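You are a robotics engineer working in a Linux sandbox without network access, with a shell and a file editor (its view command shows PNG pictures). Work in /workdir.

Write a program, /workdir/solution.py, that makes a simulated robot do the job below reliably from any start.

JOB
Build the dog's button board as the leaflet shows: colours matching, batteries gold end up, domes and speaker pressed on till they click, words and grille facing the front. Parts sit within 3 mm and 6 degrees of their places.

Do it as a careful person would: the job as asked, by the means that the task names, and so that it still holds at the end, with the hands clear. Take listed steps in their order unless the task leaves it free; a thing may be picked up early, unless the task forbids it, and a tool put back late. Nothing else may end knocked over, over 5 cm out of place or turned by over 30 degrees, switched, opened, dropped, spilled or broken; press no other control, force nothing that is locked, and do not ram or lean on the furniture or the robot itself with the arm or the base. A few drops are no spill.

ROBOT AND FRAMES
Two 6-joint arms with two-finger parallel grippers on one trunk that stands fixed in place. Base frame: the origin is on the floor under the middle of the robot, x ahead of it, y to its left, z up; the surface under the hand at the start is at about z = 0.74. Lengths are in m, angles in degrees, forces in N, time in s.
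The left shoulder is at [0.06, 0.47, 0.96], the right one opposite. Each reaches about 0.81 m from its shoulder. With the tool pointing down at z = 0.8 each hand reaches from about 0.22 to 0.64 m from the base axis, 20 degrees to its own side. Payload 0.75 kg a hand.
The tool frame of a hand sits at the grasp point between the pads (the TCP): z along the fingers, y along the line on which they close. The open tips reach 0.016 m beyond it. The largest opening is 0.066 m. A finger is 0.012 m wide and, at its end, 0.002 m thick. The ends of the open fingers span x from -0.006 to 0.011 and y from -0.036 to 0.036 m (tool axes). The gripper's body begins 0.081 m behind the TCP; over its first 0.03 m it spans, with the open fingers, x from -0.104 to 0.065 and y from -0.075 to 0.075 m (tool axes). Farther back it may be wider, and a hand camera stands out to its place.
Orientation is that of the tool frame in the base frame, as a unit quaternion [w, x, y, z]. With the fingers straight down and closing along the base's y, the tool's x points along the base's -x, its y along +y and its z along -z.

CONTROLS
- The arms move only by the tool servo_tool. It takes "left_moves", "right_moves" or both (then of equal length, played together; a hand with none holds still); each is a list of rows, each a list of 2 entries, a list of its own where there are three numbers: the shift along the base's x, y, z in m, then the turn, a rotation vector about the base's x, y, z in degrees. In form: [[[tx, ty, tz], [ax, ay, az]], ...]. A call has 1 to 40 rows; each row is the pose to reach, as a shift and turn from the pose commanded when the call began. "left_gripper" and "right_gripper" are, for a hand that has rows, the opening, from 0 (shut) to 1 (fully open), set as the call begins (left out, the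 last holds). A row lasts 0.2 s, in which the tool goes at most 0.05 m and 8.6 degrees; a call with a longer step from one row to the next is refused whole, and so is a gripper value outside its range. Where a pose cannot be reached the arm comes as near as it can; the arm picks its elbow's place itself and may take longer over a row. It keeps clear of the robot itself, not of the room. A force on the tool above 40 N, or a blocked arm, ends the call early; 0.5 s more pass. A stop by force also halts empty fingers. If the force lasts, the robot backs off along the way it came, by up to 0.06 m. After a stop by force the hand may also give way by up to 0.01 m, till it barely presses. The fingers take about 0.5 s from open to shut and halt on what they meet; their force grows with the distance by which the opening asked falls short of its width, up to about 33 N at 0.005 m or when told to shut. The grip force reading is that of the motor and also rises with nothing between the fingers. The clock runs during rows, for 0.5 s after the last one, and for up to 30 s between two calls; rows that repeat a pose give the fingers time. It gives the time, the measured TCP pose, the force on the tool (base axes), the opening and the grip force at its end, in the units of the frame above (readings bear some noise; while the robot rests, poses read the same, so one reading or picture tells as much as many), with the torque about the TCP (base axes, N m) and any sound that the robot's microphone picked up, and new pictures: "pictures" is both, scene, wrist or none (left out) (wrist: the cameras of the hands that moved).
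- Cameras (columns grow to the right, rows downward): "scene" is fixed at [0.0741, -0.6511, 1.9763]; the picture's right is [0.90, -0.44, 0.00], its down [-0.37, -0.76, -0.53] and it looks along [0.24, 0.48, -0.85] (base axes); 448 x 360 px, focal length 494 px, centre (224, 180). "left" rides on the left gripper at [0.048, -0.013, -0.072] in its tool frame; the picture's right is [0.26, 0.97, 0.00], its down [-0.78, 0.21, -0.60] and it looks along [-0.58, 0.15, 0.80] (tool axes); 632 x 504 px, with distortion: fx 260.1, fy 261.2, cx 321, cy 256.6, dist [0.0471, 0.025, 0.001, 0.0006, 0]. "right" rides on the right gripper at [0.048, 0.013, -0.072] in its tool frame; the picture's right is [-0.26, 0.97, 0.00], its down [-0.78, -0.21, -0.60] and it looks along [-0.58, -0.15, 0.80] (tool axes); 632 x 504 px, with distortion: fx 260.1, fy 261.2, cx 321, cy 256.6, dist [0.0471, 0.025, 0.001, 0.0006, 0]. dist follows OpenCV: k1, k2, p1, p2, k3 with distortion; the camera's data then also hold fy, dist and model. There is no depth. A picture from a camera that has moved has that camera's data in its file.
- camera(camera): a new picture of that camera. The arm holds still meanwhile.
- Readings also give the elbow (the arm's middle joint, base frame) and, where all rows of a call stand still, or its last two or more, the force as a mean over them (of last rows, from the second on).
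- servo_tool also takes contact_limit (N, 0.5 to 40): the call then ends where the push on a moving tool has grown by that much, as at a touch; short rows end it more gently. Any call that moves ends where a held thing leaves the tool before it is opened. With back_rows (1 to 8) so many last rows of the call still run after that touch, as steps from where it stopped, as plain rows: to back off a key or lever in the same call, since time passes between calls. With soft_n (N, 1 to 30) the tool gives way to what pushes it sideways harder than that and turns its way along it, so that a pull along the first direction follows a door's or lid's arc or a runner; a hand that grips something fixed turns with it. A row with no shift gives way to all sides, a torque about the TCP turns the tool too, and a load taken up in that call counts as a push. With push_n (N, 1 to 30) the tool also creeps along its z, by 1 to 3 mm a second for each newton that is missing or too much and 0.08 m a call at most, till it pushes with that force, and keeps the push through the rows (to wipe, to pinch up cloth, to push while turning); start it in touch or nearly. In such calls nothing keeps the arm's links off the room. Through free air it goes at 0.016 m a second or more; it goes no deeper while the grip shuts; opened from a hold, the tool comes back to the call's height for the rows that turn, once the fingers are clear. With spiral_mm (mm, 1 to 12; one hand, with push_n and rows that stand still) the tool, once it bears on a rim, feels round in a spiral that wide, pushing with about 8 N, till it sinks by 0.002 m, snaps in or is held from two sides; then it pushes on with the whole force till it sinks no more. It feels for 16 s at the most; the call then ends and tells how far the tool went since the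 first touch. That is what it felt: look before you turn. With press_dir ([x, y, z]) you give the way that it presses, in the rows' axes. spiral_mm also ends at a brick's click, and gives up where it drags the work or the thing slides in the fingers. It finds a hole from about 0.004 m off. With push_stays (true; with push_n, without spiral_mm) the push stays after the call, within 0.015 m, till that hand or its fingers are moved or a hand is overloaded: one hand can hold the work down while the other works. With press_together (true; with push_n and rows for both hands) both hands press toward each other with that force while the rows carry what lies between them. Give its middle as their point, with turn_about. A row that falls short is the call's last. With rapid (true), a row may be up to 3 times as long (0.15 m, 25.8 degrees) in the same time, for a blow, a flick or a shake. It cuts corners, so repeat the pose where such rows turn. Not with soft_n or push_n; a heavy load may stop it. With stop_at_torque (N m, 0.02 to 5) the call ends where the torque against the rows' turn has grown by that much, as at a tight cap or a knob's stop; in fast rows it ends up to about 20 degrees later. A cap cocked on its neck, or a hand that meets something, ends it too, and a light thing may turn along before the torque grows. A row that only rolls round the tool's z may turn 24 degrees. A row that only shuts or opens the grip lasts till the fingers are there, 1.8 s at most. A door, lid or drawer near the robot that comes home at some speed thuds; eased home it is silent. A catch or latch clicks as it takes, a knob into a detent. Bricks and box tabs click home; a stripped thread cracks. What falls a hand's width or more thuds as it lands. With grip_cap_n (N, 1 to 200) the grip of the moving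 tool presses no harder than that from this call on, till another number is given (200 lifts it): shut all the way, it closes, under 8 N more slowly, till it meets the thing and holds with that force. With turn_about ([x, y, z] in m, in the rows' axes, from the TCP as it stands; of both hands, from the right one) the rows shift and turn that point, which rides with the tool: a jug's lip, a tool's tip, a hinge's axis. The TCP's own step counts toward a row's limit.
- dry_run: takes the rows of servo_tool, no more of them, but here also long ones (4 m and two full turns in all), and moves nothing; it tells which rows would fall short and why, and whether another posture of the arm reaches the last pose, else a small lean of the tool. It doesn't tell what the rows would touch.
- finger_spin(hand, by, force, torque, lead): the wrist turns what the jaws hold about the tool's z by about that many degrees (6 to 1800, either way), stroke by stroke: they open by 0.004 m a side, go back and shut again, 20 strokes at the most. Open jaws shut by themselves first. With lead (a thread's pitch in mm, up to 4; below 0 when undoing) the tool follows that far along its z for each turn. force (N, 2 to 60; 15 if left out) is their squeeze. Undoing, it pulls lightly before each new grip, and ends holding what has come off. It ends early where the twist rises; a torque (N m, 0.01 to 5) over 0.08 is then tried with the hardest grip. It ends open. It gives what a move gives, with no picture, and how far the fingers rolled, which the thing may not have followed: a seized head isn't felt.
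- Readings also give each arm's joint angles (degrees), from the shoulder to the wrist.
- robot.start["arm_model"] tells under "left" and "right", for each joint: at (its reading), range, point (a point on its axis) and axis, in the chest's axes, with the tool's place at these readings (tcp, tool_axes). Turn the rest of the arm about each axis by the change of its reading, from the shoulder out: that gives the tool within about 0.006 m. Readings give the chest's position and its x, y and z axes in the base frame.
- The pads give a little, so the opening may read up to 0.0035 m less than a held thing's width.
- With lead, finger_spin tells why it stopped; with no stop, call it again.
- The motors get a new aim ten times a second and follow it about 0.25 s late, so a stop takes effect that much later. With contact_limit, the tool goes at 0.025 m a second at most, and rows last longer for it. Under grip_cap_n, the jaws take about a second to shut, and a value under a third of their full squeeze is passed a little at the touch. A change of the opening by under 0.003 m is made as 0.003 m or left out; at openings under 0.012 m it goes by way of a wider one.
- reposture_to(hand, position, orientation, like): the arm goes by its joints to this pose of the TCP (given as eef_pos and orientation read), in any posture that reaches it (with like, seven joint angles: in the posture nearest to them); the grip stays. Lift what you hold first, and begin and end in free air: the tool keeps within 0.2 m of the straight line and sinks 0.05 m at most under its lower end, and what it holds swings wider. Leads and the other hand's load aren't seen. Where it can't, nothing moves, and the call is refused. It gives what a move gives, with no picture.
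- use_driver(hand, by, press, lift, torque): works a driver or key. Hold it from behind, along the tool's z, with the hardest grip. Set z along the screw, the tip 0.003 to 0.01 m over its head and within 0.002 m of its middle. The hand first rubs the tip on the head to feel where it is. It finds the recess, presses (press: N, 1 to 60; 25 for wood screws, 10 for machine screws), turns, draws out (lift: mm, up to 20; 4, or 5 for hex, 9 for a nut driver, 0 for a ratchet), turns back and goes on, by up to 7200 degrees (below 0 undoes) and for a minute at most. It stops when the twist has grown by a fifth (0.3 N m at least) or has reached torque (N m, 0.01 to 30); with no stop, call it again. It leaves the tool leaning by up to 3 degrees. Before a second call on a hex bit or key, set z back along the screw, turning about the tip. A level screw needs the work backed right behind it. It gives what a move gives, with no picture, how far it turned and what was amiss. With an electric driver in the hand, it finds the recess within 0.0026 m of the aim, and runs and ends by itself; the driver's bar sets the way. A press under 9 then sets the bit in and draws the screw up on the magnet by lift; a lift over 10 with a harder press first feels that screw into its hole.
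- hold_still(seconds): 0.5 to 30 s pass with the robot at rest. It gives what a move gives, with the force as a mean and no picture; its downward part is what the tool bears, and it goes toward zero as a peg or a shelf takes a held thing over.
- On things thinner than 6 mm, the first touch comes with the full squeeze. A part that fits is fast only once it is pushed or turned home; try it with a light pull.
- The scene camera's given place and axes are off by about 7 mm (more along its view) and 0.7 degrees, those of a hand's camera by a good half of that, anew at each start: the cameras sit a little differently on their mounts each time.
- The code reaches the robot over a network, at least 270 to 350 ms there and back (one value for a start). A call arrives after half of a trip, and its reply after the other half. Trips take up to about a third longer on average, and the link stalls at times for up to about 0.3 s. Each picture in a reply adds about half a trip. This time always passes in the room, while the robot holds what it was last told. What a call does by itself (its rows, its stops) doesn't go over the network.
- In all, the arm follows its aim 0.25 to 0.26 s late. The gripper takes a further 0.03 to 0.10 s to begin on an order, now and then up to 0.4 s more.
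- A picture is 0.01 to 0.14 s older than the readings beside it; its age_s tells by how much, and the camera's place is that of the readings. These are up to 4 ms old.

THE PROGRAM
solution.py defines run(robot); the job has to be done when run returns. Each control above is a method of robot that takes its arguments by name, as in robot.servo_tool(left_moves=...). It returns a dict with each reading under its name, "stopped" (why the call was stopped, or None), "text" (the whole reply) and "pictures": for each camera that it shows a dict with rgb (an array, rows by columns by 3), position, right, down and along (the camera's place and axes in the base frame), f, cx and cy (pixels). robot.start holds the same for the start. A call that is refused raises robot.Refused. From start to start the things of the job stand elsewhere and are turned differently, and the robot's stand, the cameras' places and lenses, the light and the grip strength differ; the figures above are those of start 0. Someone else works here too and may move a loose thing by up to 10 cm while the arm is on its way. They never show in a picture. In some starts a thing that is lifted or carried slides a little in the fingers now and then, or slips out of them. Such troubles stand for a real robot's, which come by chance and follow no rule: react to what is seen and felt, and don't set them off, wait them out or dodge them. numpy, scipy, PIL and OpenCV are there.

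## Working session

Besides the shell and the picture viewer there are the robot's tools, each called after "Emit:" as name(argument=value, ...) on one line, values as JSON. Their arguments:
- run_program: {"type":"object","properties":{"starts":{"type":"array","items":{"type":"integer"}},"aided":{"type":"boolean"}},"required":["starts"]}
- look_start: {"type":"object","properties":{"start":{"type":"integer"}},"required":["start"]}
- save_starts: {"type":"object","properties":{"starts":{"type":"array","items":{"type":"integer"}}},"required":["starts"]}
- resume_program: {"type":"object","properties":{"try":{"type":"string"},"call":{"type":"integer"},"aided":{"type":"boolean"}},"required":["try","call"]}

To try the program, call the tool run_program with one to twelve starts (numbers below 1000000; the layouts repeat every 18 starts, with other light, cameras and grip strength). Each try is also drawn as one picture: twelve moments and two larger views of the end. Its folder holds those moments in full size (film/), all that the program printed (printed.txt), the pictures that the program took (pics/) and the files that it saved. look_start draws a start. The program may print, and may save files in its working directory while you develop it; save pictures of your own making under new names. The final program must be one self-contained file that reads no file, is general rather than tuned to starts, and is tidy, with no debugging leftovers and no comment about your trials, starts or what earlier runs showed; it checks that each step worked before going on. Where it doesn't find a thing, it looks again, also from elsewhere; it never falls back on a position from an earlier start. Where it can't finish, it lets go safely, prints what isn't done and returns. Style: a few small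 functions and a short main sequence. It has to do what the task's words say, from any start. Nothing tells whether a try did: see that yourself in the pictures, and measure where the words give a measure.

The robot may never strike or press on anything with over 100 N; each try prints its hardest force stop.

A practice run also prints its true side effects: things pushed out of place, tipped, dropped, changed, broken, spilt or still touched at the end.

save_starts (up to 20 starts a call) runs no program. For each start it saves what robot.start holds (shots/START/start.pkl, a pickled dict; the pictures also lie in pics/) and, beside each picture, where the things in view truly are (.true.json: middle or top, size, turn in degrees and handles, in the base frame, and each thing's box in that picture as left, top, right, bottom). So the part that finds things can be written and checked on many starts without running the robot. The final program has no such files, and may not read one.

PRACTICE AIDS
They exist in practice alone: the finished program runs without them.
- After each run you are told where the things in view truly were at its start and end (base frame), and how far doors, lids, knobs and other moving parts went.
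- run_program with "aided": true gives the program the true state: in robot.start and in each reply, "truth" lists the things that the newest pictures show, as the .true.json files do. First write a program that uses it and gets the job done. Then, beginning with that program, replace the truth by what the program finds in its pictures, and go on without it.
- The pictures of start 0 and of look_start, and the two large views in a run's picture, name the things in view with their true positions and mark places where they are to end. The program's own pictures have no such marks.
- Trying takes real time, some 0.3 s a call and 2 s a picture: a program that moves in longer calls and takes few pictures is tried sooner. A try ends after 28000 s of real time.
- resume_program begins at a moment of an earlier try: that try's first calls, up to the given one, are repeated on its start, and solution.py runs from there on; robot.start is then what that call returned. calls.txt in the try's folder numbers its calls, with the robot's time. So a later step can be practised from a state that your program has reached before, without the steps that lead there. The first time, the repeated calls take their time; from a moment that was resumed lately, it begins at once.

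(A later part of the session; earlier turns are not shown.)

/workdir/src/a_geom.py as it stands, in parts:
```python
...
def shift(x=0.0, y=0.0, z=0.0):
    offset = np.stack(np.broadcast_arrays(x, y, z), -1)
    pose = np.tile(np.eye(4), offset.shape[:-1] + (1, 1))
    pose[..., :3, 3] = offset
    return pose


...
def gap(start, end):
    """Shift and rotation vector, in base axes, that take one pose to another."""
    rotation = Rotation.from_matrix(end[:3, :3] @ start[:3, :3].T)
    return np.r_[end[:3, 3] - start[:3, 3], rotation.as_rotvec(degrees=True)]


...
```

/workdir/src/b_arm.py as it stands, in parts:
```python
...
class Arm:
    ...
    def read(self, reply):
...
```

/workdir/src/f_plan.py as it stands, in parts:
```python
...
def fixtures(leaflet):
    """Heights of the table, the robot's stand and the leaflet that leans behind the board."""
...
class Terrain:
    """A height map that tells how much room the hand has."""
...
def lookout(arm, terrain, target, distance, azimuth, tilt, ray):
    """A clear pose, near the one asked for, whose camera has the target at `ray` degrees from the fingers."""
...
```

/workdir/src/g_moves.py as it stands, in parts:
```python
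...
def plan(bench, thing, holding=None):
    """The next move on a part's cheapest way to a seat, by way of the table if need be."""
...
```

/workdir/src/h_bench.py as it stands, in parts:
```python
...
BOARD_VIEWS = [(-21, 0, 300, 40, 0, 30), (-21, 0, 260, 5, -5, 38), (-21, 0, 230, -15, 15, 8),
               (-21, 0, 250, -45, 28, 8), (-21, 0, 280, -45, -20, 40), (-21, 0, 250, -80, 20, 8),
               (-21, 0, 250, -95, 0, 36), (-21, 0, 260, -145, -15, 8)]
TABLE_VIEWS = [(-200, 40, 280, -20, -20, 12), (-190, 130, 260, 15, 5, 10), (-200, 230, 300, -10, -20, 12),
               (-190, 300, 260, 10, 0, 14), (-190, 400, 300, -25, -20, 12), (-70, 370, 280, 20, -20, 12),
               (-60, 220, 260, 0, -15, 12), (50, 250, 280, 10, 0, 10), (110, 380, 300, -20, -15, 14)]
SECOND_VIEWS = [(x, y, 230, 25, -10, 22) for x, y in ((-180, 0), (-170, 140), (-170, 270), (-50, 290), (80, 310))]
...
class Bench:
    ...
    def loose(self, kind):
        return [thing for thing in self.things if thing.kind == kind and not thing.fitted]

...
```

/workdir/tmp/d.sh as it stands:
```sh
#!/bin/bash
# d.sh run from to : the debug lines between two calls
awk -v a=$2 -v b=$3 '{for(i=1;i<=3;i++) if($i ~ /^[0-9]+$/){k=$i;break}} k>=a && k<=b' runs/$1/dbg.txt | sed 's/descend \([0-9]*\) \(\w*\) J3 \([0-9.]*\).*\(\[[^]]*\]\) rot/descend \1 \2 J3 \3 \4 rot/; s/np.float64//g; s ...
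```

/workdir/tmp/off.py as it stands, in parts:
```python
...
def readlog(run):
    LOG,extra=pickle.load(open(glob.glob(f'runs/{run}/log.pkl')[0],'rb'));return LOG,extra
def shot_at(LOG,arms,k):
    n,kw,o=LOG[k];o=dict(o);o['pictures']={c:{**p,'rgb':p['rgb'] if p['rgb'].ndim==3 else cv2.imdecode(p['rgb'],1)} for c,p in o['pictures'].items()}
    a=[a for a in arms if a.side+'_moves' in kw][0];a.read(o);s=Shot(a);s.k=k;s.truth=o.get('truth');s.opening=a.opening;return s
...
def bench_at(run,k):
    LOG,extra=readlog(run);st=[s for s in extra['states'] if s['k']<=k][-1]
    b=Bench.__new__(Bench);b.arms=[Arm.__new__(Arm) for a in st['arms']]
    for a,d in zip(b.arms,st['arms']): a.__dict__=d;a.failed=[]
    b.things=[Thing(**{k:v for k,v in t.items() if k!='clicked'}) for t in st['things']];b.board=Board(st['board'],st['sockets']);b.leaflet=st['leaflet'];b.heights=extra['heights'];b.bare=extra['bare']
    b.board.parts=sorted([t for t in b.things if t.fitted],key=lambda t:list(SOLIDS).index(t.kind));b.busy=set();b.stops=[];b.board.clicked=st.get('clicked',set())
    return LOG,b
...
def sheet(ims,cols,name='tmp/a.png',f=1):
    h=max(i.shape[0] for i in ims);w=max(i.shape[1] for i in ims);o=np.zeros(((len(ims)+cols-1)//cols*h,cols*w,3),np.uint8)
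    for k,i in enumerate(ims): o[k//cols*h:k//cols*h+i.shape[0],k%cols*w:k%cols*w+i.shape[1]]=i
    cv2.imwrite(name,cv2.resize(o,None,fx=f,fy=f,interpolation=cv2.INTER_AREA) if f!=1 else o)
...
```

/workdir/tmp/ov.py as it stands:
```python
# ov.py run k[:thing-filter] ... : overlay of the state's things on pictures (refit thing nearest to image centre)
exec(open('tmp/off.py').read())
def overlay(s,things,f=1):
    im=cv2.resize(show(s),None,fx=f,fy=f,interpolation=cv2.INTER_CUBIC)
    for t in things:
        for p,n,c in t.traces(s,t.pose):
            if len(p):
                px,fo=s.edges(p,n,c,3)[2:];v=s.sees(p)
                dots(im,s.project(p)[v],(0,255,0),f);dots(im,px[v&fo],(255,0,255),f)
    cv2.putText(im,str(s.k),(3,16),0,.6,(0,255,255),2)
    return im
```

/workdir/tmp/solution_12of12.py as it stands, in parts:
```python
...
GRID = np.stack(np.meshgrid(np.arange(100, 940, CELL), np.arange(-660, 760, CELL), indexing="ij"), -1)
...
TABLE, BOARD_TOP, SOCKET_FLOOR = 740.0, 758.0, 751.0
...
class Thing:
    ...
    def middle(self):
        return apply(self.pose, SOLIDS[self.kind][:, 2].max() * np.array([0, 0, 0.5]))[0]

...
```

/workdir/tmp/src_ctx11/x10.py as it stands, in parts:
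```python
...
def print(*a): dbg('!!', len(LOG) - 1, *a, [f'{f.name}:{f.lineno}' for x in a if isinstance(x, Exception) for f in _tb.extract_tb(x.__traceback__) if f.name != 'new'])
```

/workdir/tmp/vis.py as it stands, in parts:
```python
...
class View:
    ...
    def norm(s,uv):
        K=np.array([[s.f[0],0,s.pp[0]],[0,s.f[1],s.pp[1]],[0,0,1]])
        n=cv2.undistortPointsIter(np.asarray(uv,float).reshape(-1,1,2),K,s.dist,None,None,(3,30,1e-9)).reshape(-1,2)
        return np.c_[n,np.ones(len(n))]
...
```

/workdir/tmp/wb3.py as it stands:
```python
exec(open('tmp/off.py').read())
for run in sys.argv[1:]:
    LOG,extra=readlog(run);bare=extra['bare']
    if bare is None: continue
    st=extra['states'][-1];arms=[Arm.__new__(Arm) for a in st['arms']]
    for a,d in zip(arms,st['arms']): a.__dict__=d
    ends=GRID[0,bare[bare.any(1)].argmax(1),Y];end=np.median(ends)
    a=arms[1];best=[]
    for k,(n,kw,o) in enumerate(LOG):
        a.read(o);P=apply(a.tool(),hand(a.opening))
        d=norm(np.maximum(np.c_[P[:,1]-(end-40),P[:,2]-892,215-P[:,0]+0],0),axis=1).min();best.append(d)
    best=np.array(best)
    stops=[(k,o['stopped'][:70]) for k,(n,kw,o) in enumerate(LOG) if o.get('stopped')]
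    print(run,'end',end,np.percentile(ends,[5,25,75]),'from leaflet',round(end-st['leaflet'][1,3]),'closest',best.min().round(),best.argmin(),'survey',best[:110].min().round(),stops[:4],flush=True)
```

```bash
cd /workdir && cat > tmp/wl.py <<'EOF'
exec(open('tmp/off.py').read())
for run in sys.argv[1:]:
    LOG,extra=readlog(run);rl=readlog;readlog=lambda r:(LOG,extra)
    bare=extra['bare'];end=np.median(GRID[0,bare[bare.any(1)].argmax(1),Y]);out=[]
    _,b=bench_at(run,extra['states'][0]['k']);a=b.arms[1]
    h0=np.maximum(fixtures(b.board.pose@shift(120)),TABLE+100);h1=h0.copy();h1[GRID[...,Y]<b.board.pose[Y,3]-500]=NEXT_TABLE
    T0,T1=Terrain(h0),Terrain(h1)
    for i,(x,y,d,az,t,ray) in enumerate(BOARD_VIEWS+TABLE_VIEWS+SECOND_VIEWS):
        P=[]
        for T in (T0,T1):
            try: P.append(lookout(a,T,(b.board.pose@shift(x,-y))[:3,3],d,-az,t,ray))
            except Trouble: P.append(None)
        if P[0] is not None and (P[1] is None or norm(gap(*P))>1): out.append(('view',i,None if P[1] is None else gap(*P).round()))
    for st in extra['states'][:-1]:
        n=sum(t['fitted'] for t in st['things'])
        if n not in (6,12,18) or n in [o[0] for o in out]: continue
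        _,b=bench_at(run,st['k']);kind={6:'battery',12:'dome',18:'speaker'}[n];ch=[]
        for t in b.loose(kind):
            if t.middle[1]>0: continue
            b.heights=extra['heights'];c0=plan(b,t).cost
            b.heights=extra['heights'].copy();b.heights[GRID[...,Y]<end-24]=NEXT_TABLE;c1=plan(b,t).cost
            if abs(c1-c0)>0.05: ch.append((str(t),round(float(c0),1),round(float(c1),1)))
        out.append((n,ch))
    print(run,*[o for o in out if o[0]=='view' or o[1]],flush=True);readlog=rl
EOF
(ls runs | grep -E "^03[467]"; echo 033_start58 033_start63 032_start22) | xargs -P 2 -n 11 python3 tmp/wl.py 2>&1 | sed 's/array//g; s/  */ /g' | sort
```

```text
 if abs(c1-c0)>0.05: ch.append((str(t),round(float(c0),1),round(float(c1),1)))
 if abs(c1-c0)>0.05: ch.append((str(t),round(float(c0),1),round(float(c1),1)))
/workdir/tmp/wl.py:22: RuntimeWarning: invalid value encountered in scalar subtract
/workdir/tmp/wl.py:22: RuntimeWarning: invalid value encountered in scalar subtract
032_start22
033_start58
033_start63
034_start40
034_start47
034_start56 (12, [('green dome', 9.4, 9.5)])
034_start61
034_start69
034_start70
036_start56 (12, [('green dome', 9.3, 9.6)])
036_start73
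036_start75
036_start77
036_start82
036_start85
037_start72
037_start75
037_start78
037_start80
037_start81
037_start84
```

```bash
cd /workdir && cat build.sh && ./build.sh dev_log && tail -5 solution.py
```

```text
#!/bin/bash
# ./build.sh            -> the plain program;   ./build.sh a b ... -> with src/a.py src/b.py appended
cd /workdir; cat src/[a-i]_*.py > solution.py
for f in "$@"; do cat src/$f.py >> solution.py; done
python3 -m py_compile solution.py
    except Exception: _print('CRASH', _tb.format_exc()[-900:]); dbg('!! CRASH', _tb.format_exc())
    finally:
        b = _B[0]; STATES.append(_state(b))
        _pickle.dump((LOG, dict(states=STATES, heights=b.heights, bare=getattr(b, 'bare', None))), open('log.pkl', 'wb'))
        _print('fitted', [sum(t.kind == k and t.fitted for t in b.things) for k in SOLIDS], 'calls', len(LOG))
```

Emit:
run_program(starts=[111,110,93,56,129,128], aided=true)

```text
start 111: the program ran to its end; ended at 1446 s after 887 calls; force stops 0; side effects: none; picture: runs/041_start111/film.png
truly, at the start (base frame, m): button board middle [0.405, 0.094, 0.749], turned -89.0 degrees; red button base middle [0.241, 0.332, 0.75], turned -115.0 degrees; short battery middle [0.418, 0.335, 0.753], turned 8.0 degrees; yellow button base middle [0.394, 0.271, 0.75], turned -89.0 degrees; short battery middle [0.258, 0.268, 0.753], turned 64.0 degrees; blue button base middle [0.637, 0.383, 0.75], turned 69.0 degrees; short battery middle [0.216, -0.046, 0.753], turned -36.0 degrees; green button base middle [0.493, 0.437, 0.75], turned 111.0 degrees; short battery middle [0.357, -0.217, 0.753], turned -92.0 degrees; orange button base middle [0.276, 0.485, 0.75], turned -162.0 degrees; short battery middle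 [0.206, -0.162, 0.753], turned 171.0 degrees; purple button base middle [0.327, 0.378, 0.75], turned -113.0 degrees; short battery middle [0.312, -0.066, 0.753], turned -100.0 degrees; red dome middle [0.297, -0.216, 0.751], turned -80.0 degrees; yellow dome middle [0.551, -0.203, 0.751], turned -96.0 degrees; blue dome middle [0.328, -0.129, 0.751], turned -75.0 degrees
truly, at the end (base frame, m): button board middle [0.402, 0.094, 0.749], turned -90.0 degrees; red button base middle [0.42, 0.173, 0.761], turned -155.0 degrees; yellow button base middle [0.42, 0.094, 0.761], turned -109.0 degrees; blue button base middle [0.42, 0.016, 0.761], turned 56.0 degrees; green button base middle [0.342, 0.173, 0.761], turned 92.0 degrees; orange button base middle [0.341, 0.094, 0.761], turned 167.0 degrees; purple button base middle [0.342, 0.016, 0.761], turned -154.0 degrees; red dome middle [0.42, 0.173, 0.778], turned -90.0 degrees; yellow dome middle [0.42, 0.094, 0.778], turned -91.0 degrees; blue dome middle [0.42, 0.016, 0.778], turned -90.0 degrees; green dome middle [0.342, 0.173, 0.778], turned -90.0 degrees; orange dome middle [0.341, 0.094, 0.778], turned -90.0 degrees; purple dome middle [0.342, 0.016, 0.778], turned -90.0 degrees; little speaker middle [0.48, 0.094, 0.774], turned -90.0 degrees; forked post middle [0.375, 0.507, 0.796], turned -92.0 degrees; forked post middle [0.375, 0.567, 0.796], turned -84.0 degrees
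fitted [6, 6, 6, 1] calls 888

start 110: the program ran to its end; ended at 1646 s after 983 calls; force stops 0; side effects: none; picture: runs/041_start110/film.png
truly, at the start (base frame, m): button board middle [0.501, 0.083, 0.749], turned -91.0 degrees; red button base middle [0.591, 0.268, 0.75], turned -88.0 degrees; short battery middle [0.317, 0.314, 0.753], turned 93.0 degrees; yellow button base middle [0.407, 0.283, 0.75], turned 134.0 degrees; short battery middle [0.559, 0.428, 0.753], turned 106.0 degrees; blue button base middle [0.768, 0.365, 0.75], turned 60.0 degrees; short battery middle [0.313, 0.145, 0.753], turned 177.0 degrees; green button base middle [0.493, 0.263, 0.75], turned -83.0 degrees; short battery middle [0.303, 0.078, 0.753], turned -134.0 degrees; orange button base middle [0.595, 0.355, 0.75], turned 132.0 degrees; short battery middle [0.377, -0.199, 0.753], turned 3.0 degrees; purple button base middle [0.398, 0.402, 0.75], turned -166.0 degrees; short battery middle [0.319, -0.239, 0.753], turned -137.0 degrees; red dome middle [0.436, -0.183, 0.751], turned -70.0 degrees; yellow dome middle [0.621, -0.2, 0.751], turned -104.0 degrees; blue dome middle [0.428, -0.097, 0.751], turned -80.0 degrees
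truly, at the end (base frame, m): button board middle [0.498, 0.082, 0.749], turned -91.0 degrees; red button base middle [0.517, 0.16, 0.761], turned -110.0 degrees; yellow button base middle [0.516, 0.082, 0.761], turned 122.0 degrees; blue button base middle [0.514, 0.004, 0.761], turned 28.0 degrees; green button base middle [0.439, 0.161, 0.761], turned -94.0 degrees; orange button base middle [0.438, 0.083, 0.761], turned 41.0 degrees; purple button base middle [0.436, 0.005, 0.761], turned 153.0 degrees; red dome middle [0.517, 0.16, 0.778], turned -90.0 degrees; yellow dome middle [0.516, 0.082, 0.778], turned -92.0 degrees; blue dome middle [0.514, 0.004, 0.778], turned -91.0 degrees; green dome middle [0.439, 0.161, 0.778], turned -90.0 degrees; orange dome middle [0.438, 0.083, 0.778], turned -92.0 degrees; purple dome middle [0.436, 0.005, 0.778], turned -89.0 degrees; little speaker middle [0.576, 0.081, 0.774], turned -91.0 degrees; forked post middle [0.475, 0.507, 0.796], turned -92.0 degrees; forked post middle [0.475, 0.567, 0.796], turned -84.0 degrees
the red base is not where it was
fitted [6, 6, 6, 1] calls 984

start 93: the program ran to its end; ended at 1445 s after 911 calls; force stops 0; side effects: none; picture: runs/041_start93/film.png
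truly, at the start (base frame, m): button board middle [0.405, 0.094, 0.749], turned -89.0 degrees; red button base middle [0.241, 0.332, 0.75], turned -115.0 degrees; short battery middle [0.418, 0.335, 0.753], turned 8.0 degrees; yellow button base middle [0.394, 0.271, 0.75], turned -89.0 degrees; short battery middle [0.258, 0.268, 0.753], turned 64.0 degrees; blue button base middle [0.637, 0.383, 0.75], turned 69.0 degrees; short battery middle [0.216, -0.046, 0.753], turned -36.0 degrees; green button base middle [0.493, 0.437, 0.75], turned 111.0 degrees; short battery middle [0.357, -0.217, 0.753], turned -92.0 degrees; orange button base middle [0.276, 0.485, 0.75], turned -162.0 degrees; short battery middle [0.206, -0.162, 0.753], turned 171.0 degrees; purple button base middle [0.327, 0.378, 0.75], turned -113.0 degrees; short battery middle [0.312, -0.066, 0.753], turned -100.0 degrees; red dome middle [0.297, -0.216, 0.751], turned -80.0 degrees; yellow dome middle [0.551, -0.203, 0.751], turned -96.0 degrees; blue dome middle [0.328, -0.129, 0.751], turned -75.0 degrees
truly, at the end (base frame, m): button board middle [0.404, 0.093, 0.749], turned -89.0 degrees; red button base middle [0.421, 0.172, 0.761], turned -154.0 degrees; yellow button base middle [0.421, 0.093, 0.761], turned -108.0 degrees; blue button base middle [0.422, 0.015, 0.761], turned 58.0 degrees; green button base middle [0.343, 0.172, 0.761], turned 142.0 degrees; orange button base middle [0.343, 0.092, 0.761], turned 170.0 degrees; purple button base middle [0.344, 0.014, 0.761], turned -153.0 degrees; red dome middle [0.421, 0.172, 0.778], turned -88.0 degrees; yellow dome middle [0.421, 0.093, 0.778], turned -90.0 degrees; blue dome middle [0.422, 0.015, 0.778], turned -88.0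 degrees; green dome middle [0.343, 0.172, 0.778], turned -89.0 degrees; orange dome middle [0.343, 0.092, 0.778], turned -91.0 degrees; purple dome middle [0.344, 0.014, 0.778], turned -89.0 degrees; little speaker middle [0.482, 0.094, 0.774], turned -89.0 degrees; forked post middle [0.375, 0.507, 0.796], turned -92.0 degrees; forked post middle [0.375, 0.567, 0.796], turned -84.0 degrees
fitted [6, 6, 6, 1] calls 912

start 56: the program ran to its end; ended at 1676 s after 981 calls; force stops 0; side effects: none; picture: runs/041_start56/film.png
truly, at the start (base frame, m): button board middle [0.501, 0.083, 0.749], turned -91.0 degrees; red button base middle [0.591, 0.268, 0.75], turned -88.0 degrees; short battery middle [0.317, 0.314, 0.753], turned 93.0 degrees; yellow button base middle [0.407, 0.283, 0.75], turned 134.0 degrees; short battery middle [0.559, 0.428, 0.753], turned 106.0 degrees; blue button base middle [0.768, 0.365, 0.75], turned 60.0 degrees; short battery middle [0.313, 0.145, 0.753], turned 177.0 degrees; green button base middle [0.493, 0.263, 0.75], turned -83.0 degrees; short battery middle [0.303, 0.078, 0.753], turned -134.0 degrees; orange button base middle [0.595, 0.355, 0.75], turned 132.0 degrees; short battery middle [0.377, -0.199, 0.753], turned 3.0 degrees; purple button base middle [0.398, 0.402, 0.75], turned -166.0 degrees; short battery middle [0.319, -0.239, 0.753], turned -137.0 degrees; red dome middle [0.436, -0.183, 0.751], turned -70.0 degrees; yellow dome middle [0.621, -0.2, 0.751], turned -104.0 degrees; blue dome middle [0.428, -0.097, 0.751], turned -80.0 degrees
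truly, at the end (base frame, m): button board middle [0.498, 0.082, 0.749], turned -91.0 degrees; red button base middle [0.517, 0.16, 0.761], turned -110.0 degrees; yellow button base middle [0.515, 0.081, 0.761], turned 122.0 degrees; blue button base middle [0.514, 0.003, 0.761], turned 29.0 degrees; green button base middle [0.44, 0.161, 0.761], turned -94.0 degrees; orange button base middle [0.437, 0.083, 0.761], turned 100.0 degrees; purple button base middle [0.436, 0.005, 0.761], turned 154.0 degrees; red dome middle [0.517, 0.16, 0.778], turned -92.0 degrees; yellow dome middle [0.515, 0.081, 0.778], turned -90.0 degrees; blue dome middle [0.514, 0.003, 0.778], turned -89.0 degrees; green dome middle [0.44, 0.161, 0.778], turned -88.0 degrees; orange dome middle [0.437, 0.083, 0.778], turned -91.0 degrees; purple dome middle [0.436, 0.005, 0.778], turned -90.0 degrees; little speaker middle [0.576, 0.08, 0.774], turned -91.0 degrees; forked post middle [0.475, 0.507, 0.796], turned -92.0 degrees; forked post middle [0.475, 0.567, 0.796], turned -84.0 degrees
the red dome is not where it was
the white speaker is not where it was
fitted [6, 6, 6, 1] calls 982

start 129: the program ran to its end; ended at 1406 s after 874 calls; force stops 0; side effects: none; picture: runs/041_start129/film.png
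truly, at the start (base frame, m): button board middle [0.405, 0.094, 0.749], turned -89.0 degrees; red button base middle [0.241, 0.332, 0.75], turned -115.0 degrees; short battery middle [0.418, 0.335, 0.753], turned 8.0 degrees; yellow button base middle [0.394, 0.271, 0.75], turned -89.0 degrees; short battery middle [0.258, 0.268, 0.753], turned 64.0 degrees; blue button base middle [0.637, 0.383, 0.75], turned 69.0 degrees; green button base middle [0.493, 0.437, 0.75], turned 111.0 degrees; short battery middle [0.357, -0.217, 0.753], turned -92.0 degrees; orange button base middle [0.276, 0.485, 0.75], turned -162.0 degrees; purple button base middle [0.327, 0.378, 0.75], turned -113.0 degrees; short battery middle [0.312, -0.066, 0.753], turned -100.0 degrees; red dome middle [0.297, -0.216, 0.751], turned -80.0 degrees; yellow dome middle [0.551, -0.203, 0.751], turned -96.0 degrees; blue dome middle [0.328, -0.129, 0.751], turned -75.0 degrees; green dome middle [0.461, -0.197, 0.751], turned -71.0 degrees; orange dome middle [0.415, -0.09, 0.751], turned -101.0 degrees
truly, at the end (base frame, m): button board middle [0.404, 0.094, 0.749], turned -89.0 degrees; red button base middle [0.421, 0.172, 0.761], turned -156.0 degrees; yellow button base middle [0.421, 0.093, 0.761], turned -102.0 degrees; blue button base middle [0.422, 0.015, 0.761], turned 58.0 degrees; green button base middle [0.343, 0.172, 0.761], turned 93.0 degrees; orange button base middle [0.343, 0.093, 0.761], turned 178.0 degrees; purple button base middle [0.344, 0.015, 0.761], turned -150.0 degrees; red dome middle [0.421, 0.172, 0.778], turned -90.0 degrees; yellow dome middle [0.421, 0.093, 0.778], turned -92.0 degrees; blue dome middle [0.422, 0.015, 0.778], turned -90.0 degrees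; green dome middle [0.343, 0.172, 0.778], turned -89.0 degrees; orange dome middle [0.343, 0.093, 0.778], turned -89.0 degrees; purple dome middle [0.344, 0.015, 0.778], turned -89.0 degrees; little speaker middle [0.482, 0.095, 0.774], turned -89.0 degrees; forked post middle [0.375, 0.507, 0.796], turned -92.0 degrees; forked post middle [0.375, 0.567, 0.796], turned -84.0 degrees
fitted [6, 6, 6, 1] calls 875

start 128: the program ran to its end; ended at 1632 s after 984 calls; force stops 0; side effects: none; picture: runs/041_start128/film.png
truly, at the start (base frame, m): button board middle [0.501, 0.083, 0.749], turned -91.0 degrees; red button base middle [0.591, 0.268, 0.75], turned -88.0 degrees; short battery middle [0.317, 0.314, 0.753], turned 93.0 degrees; yellow button base middle [0.407, 0.283, 0.75], turned 134.0 degrees; short battery middle [0.559, 0.428, 0.753], turned 106.0 degrees; blue button base middle [0.768, 0.365, 0.75], turned 60.0 degrees; short battery middle [0.313, 0.145, 0.753], turned 177.0 degrees; green button base middle [0.493, 0.263, 0.75], turned -83.0 degrees; short battery middle [0.303, 0.078, 0.753], turned -134.0 degrees; orange button base middle [0.595, 0.355, 0.75], turned 132.0 degrees; short battery middle [0.377, -0.199, 0.753], turned 3.0 degrees; purple button base middle [0.398, 0.402, 0.75], turned -166.0 degrees; short battery middle [0.319, -0.239, 0.753], turned -137.0 degrees; red dome middle [0.436, -0.183, 0.751], turned -70.0 degrees; yellow dome middle [0.621, -0.2, 0.751], turned -104.0 degrees; blue dome middle [0.428, -0.097, 0.751], turned -80.0 degrees
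truly, at the end (base frame, m): button board middle [0.497, 0.081, 0.749], turned -90.0 degrees; red button base middle [0.515, 0.159, 0.761], turned -108.0 degrees; yellow button base middle [0.514, 0.08, 0.761], turned 123.0 degrees; blue button base middle [0.513, 0.002, 0.761], turned 34.0 degrees; green button base middle [0.437, 0.159, 0.761], turned -95.0 degrees; orange button base middle [0.436, 0.081, 0.761], turned 96.0 degrees; purple button base middle [0.436, 0.003, 0.761], turned 155.0 degrees; red dome middle [0.515, 0.159, 0.778], turned -90.0 degrees; yellow dome middle [0.514, 0.08, 0.778], turned -89.0 degrees; blue dome middle [0.513, 0.002, 0.778], turned -90.0 degrees; green dome middle [0.437, 0.159, 0.778], turned -90.0 degrees; orange dome middle [0.436, 0.081, 0.778], turned -92.0 degrees; purple dome middle [0.436, 0.003, 0.778], turned -90.0 degrees; little speaker middle [0.575, 0.08, 0.774], turned -90.0 degrees; forked post middle [0.475, 0.507, 0.796], turned -92.0 degrees; forked post middle [0.475, 0.567, 0.796], turned -84.0 degrees
the fingers missed the gold battery
the gold battery is not where it was
the green dome is not where it was
fitted [6, 6, 6, 1] calls 985
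```

```bash
cd /workdir && ls runs | tail -7 && ./build.sh && cmp <(cat src/[a-i]_*.py) solution.py && echo plain && wc -l solution.py
```

```text
040_start111
041_start110
041_start111
041_start128
041_start129
041_start56
041_start93
plain
1745 solution.py
```

```bash
cd /workdir && ls runs | grep -E "^041" | xargs -P 2 -n 3 python3 tmp/wb3.py 2>&1 | sort; grep -h "^!!" runs/041_*/dbg.txt | cut -c1-90
```

```text
041_start110 end -382.0 [-386. -384. -380.] from leaflet -478 closest 46.0 657 survey 48.0 []
041_start111 end -384.0 [-384. -384. -384.] from leaflet -478 closest 77.0 69 survey 77.0 []
041_start128 end -384.0 [-386. -384. -382.] from leaflet -480 closest 44.0 401 survey 48.0 []
041_start129 end -384.0 [-384. -384. -384.] from leaflet -474 closest 79.0 69 survey 79.0 []
041_start56 end -382.0 [-384. -384. -380.] from leaflet -474 closest 46.0 631 survey 46.0 []
041_start93 end -384.0 [-384. -384. -384.] from leaflet -474 closest 83.0 70 survey 83.0 []
!! 182 the red base is not where it was ['fit_all:1681', 'advance:1622', 'transfer:1546', 
!! 377 the fingers missed the gold battery ['fit_all:1681', 'advance:1622', 'transfer:1546
!! 428 the gold battery is not where it was ['fit_all:1681', 'advance:1622', 'transfer:154
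!! 565 the green dome is not where it was ['fit_all:1681', 'advance:1622', 'transfer:1546'
!! 730 the red dome is not where it was ['fit_all:1681', 'advance:1622', 'transfer:1546', 
!! 896 the white speaker is not where it was ['fit_all:1681', 'advance:1622', 'transfer:15
```

```bash
cd /workdir && W=190 tmp/d.sh 041_start128 360 445 | grep -v "fit .* board\|measure" | tail -32; cat > tmp/ms.py <<'EOF'
exec(open('tmp/ov.py').read())
LOG,b=bench_at('041_start128',377)
ims=[]
for k in range(360,430):
    if LOG[k][2].get('pictures') and len(ims)<6:
        s=shot_at(LOG,b.arms,k);ims.append(overlay(s,[t for t in b.things if t.kind=='battery' and not t.fitted]))
        print(k,[(np.array(t['centre'])*1000,t['tilt']) for t in s.truth if 'battery' in t['name']])
sheet(ims,3)
EOF
python3 tmp/ms.py | sed 's/array//g; s/  */ /g' | cut -c1-220
```

```text
 fit 365 gold battery [93. 77.] [ 0.5 -0.1 0.1 0.5 0.2 -0. ]
 => fitted True None
## 365 gold battery out right (311,-238) az0 t25 J3 135 -> (507,6) az40 t25 J3 51 FINAL 2.6 lean 0.0 cpu 73
 fit 367 gold battery [100.] [0.5 0.1 0. 0. 0. 0. ]
 descend 376 True J3 135.0 [ 0.1 -0.2 0.5] rot [-0.1 0.1 -0. ] Fz 2.2 open 30.0
!! 377 the fingers missed the gold battery ['fit_all:1681', 'advance:1622', 'transfer:1546', 'pick:1411']
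 update 388 4 [6, 6, 6, 1] [('white speaker', ([ 338.1, -110.4, 754. ]), (0.0))] cpu 76
## 388 gold battery out right (341,-305) az-10 t25 J3 139 -> (507,6) az40 t25 J3 51 FINAL 2.6 lean 0.0 cpu 76
 fit 390 gold battery [98.] [0.1 0.1 0. 0. 0. 0. ]
 descend 398 True J3 139.0 [-1.4 0.4 -1.2] rot [-0.2 0.2 0. ] Fz 2.4 open 30.0
 fit 401 gold battery [92.] [ 2.3 -1.1 -0.2 -0.8 -1. -0. ]
 fit 403 gold battery [98.] [-0.1 -0.3 0.3 0.2 0.2 0. ]
 descend 416 False J3 51.0 [ 1.7 -0.6 -9.9] rot [ 0.5 -0.4 -0.1] Fz 8.3 open 14.4
 push 417 [9] went [-0.8 -0.1 -0.4] [ 0.1 -0.1 0. ] Fz [11.4, 7.3] F [13.5 -1.1 11.4] 
 PUT 418 gold battery (0,) [ 0.8 -0.7 6.7] [ 0.7 -0.5 -0.1]
 fit 425 gold battery [96. 90.] [ 0.3 0.2 -0.5 -0.6 -0.3 -0. ]
 => fitted True None
## 425 gold battery out left (310,322) az-30 t0 J3 134 -> (433,85) az-51 t0 J3 66 FINAL 1.7 lean 0.0 cpu 77
 fit 428 gold battery [0.] [0.2 3.2 0. 0. 0. 0. ]
 fit 428 gold battery [0.] [ 0.6 0.2 0.3 -6.8 -0.9 0. ]
!! 428 the gold battery is not where it was ['fit_all:1681', 'advance:1622', 'transfer:1546', 'pick:1402']
 update 439 4 [6, 6, 6, 1] [('white speaker', ([ 337.4, -104. , 754. ]), (0.0))] cpu 81
## 439 gold battery out left (309,314) az-50 t0 J3 133 -> (433,86) az-50 t0 J3 67 FINAL 1.7 lean 0.0 cpu 81
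 fit 441 gold battery [95.] [ 0.3 -0.1 0. 0. 0. 0. ]
363 [(([317., 314., 753.]), 0), (([440., 163., 768.]), 0), (([313., 145., 753.]), 0), (([438., 6., 768.]), 0)]
365 [(([317., 314., 753.]), 0), (([440., 163., 768.]), 0), (([313., 145., 753.]), 0), (([438., 6., 768.]), 0)]
367 [(([317., 314., 753.]), 0), (([440., 163., 768.]), 0), (([ 319., -239., 753.]), 0)]
382 [(([317., 314., 753.]), 0), (([440., 163., 768.]), 0), (([438., 6., 768.]), 0), (([ 348., -307., 754.]), 0)]
384 [(([317., 314., 753.]), 0), (([440., 163., 768.]), 0), (([313., 145., 753.]), 0), (([303., 78., 753.]), 0), (([438., 6., 768.]), 0), (([ 348., -307., 754.]), 0)]
386 [(([317., 314., 753.]), 0), (([440., 163., 768.]), 0), (([438., 6., 768.]), 0), (([ 348., -307., 754.]), 0)]
```

View /workdir/tmp/a.png

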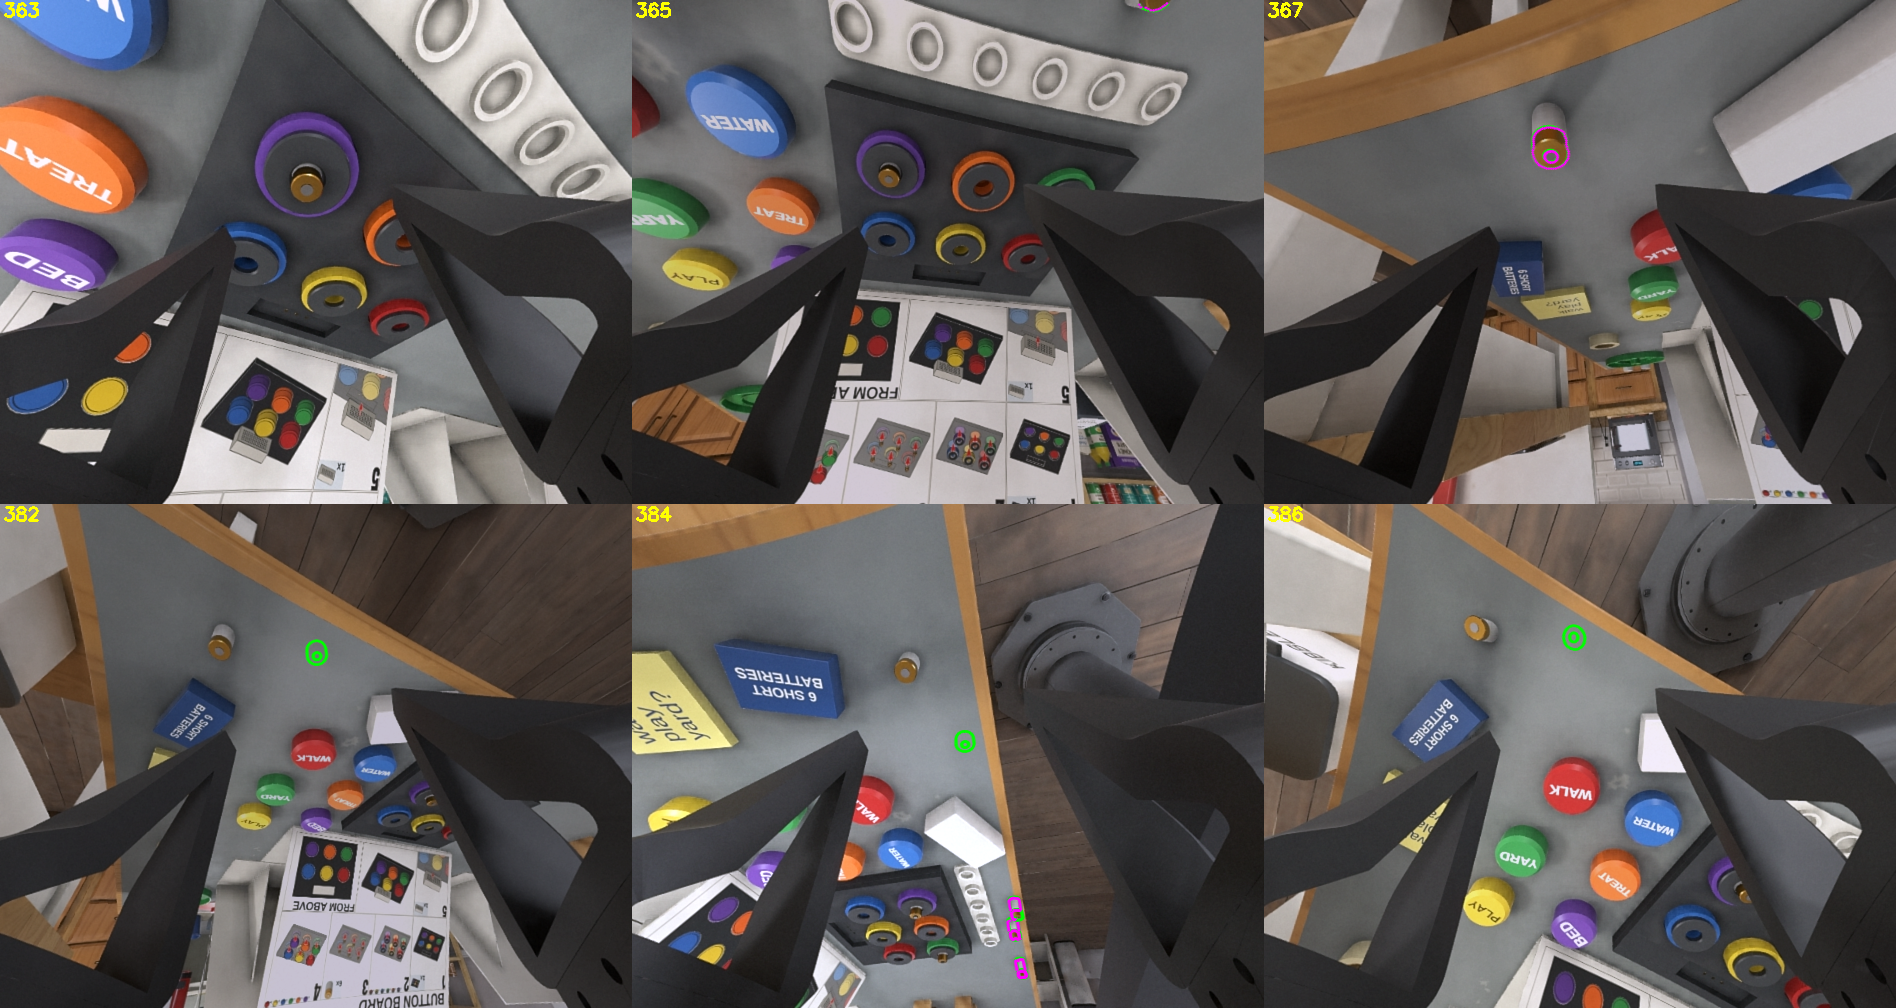

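```bash
cd /workdir && cat src/[a-i]_*.py | diff - solution.py && echo same && wc -l solution.py && ls runs | tail -8
```

```text
same
1745 solution.py
040_start110
040_start111
041_start110
041_start111
041_start128
041_start129
041_start56
041_start93
```

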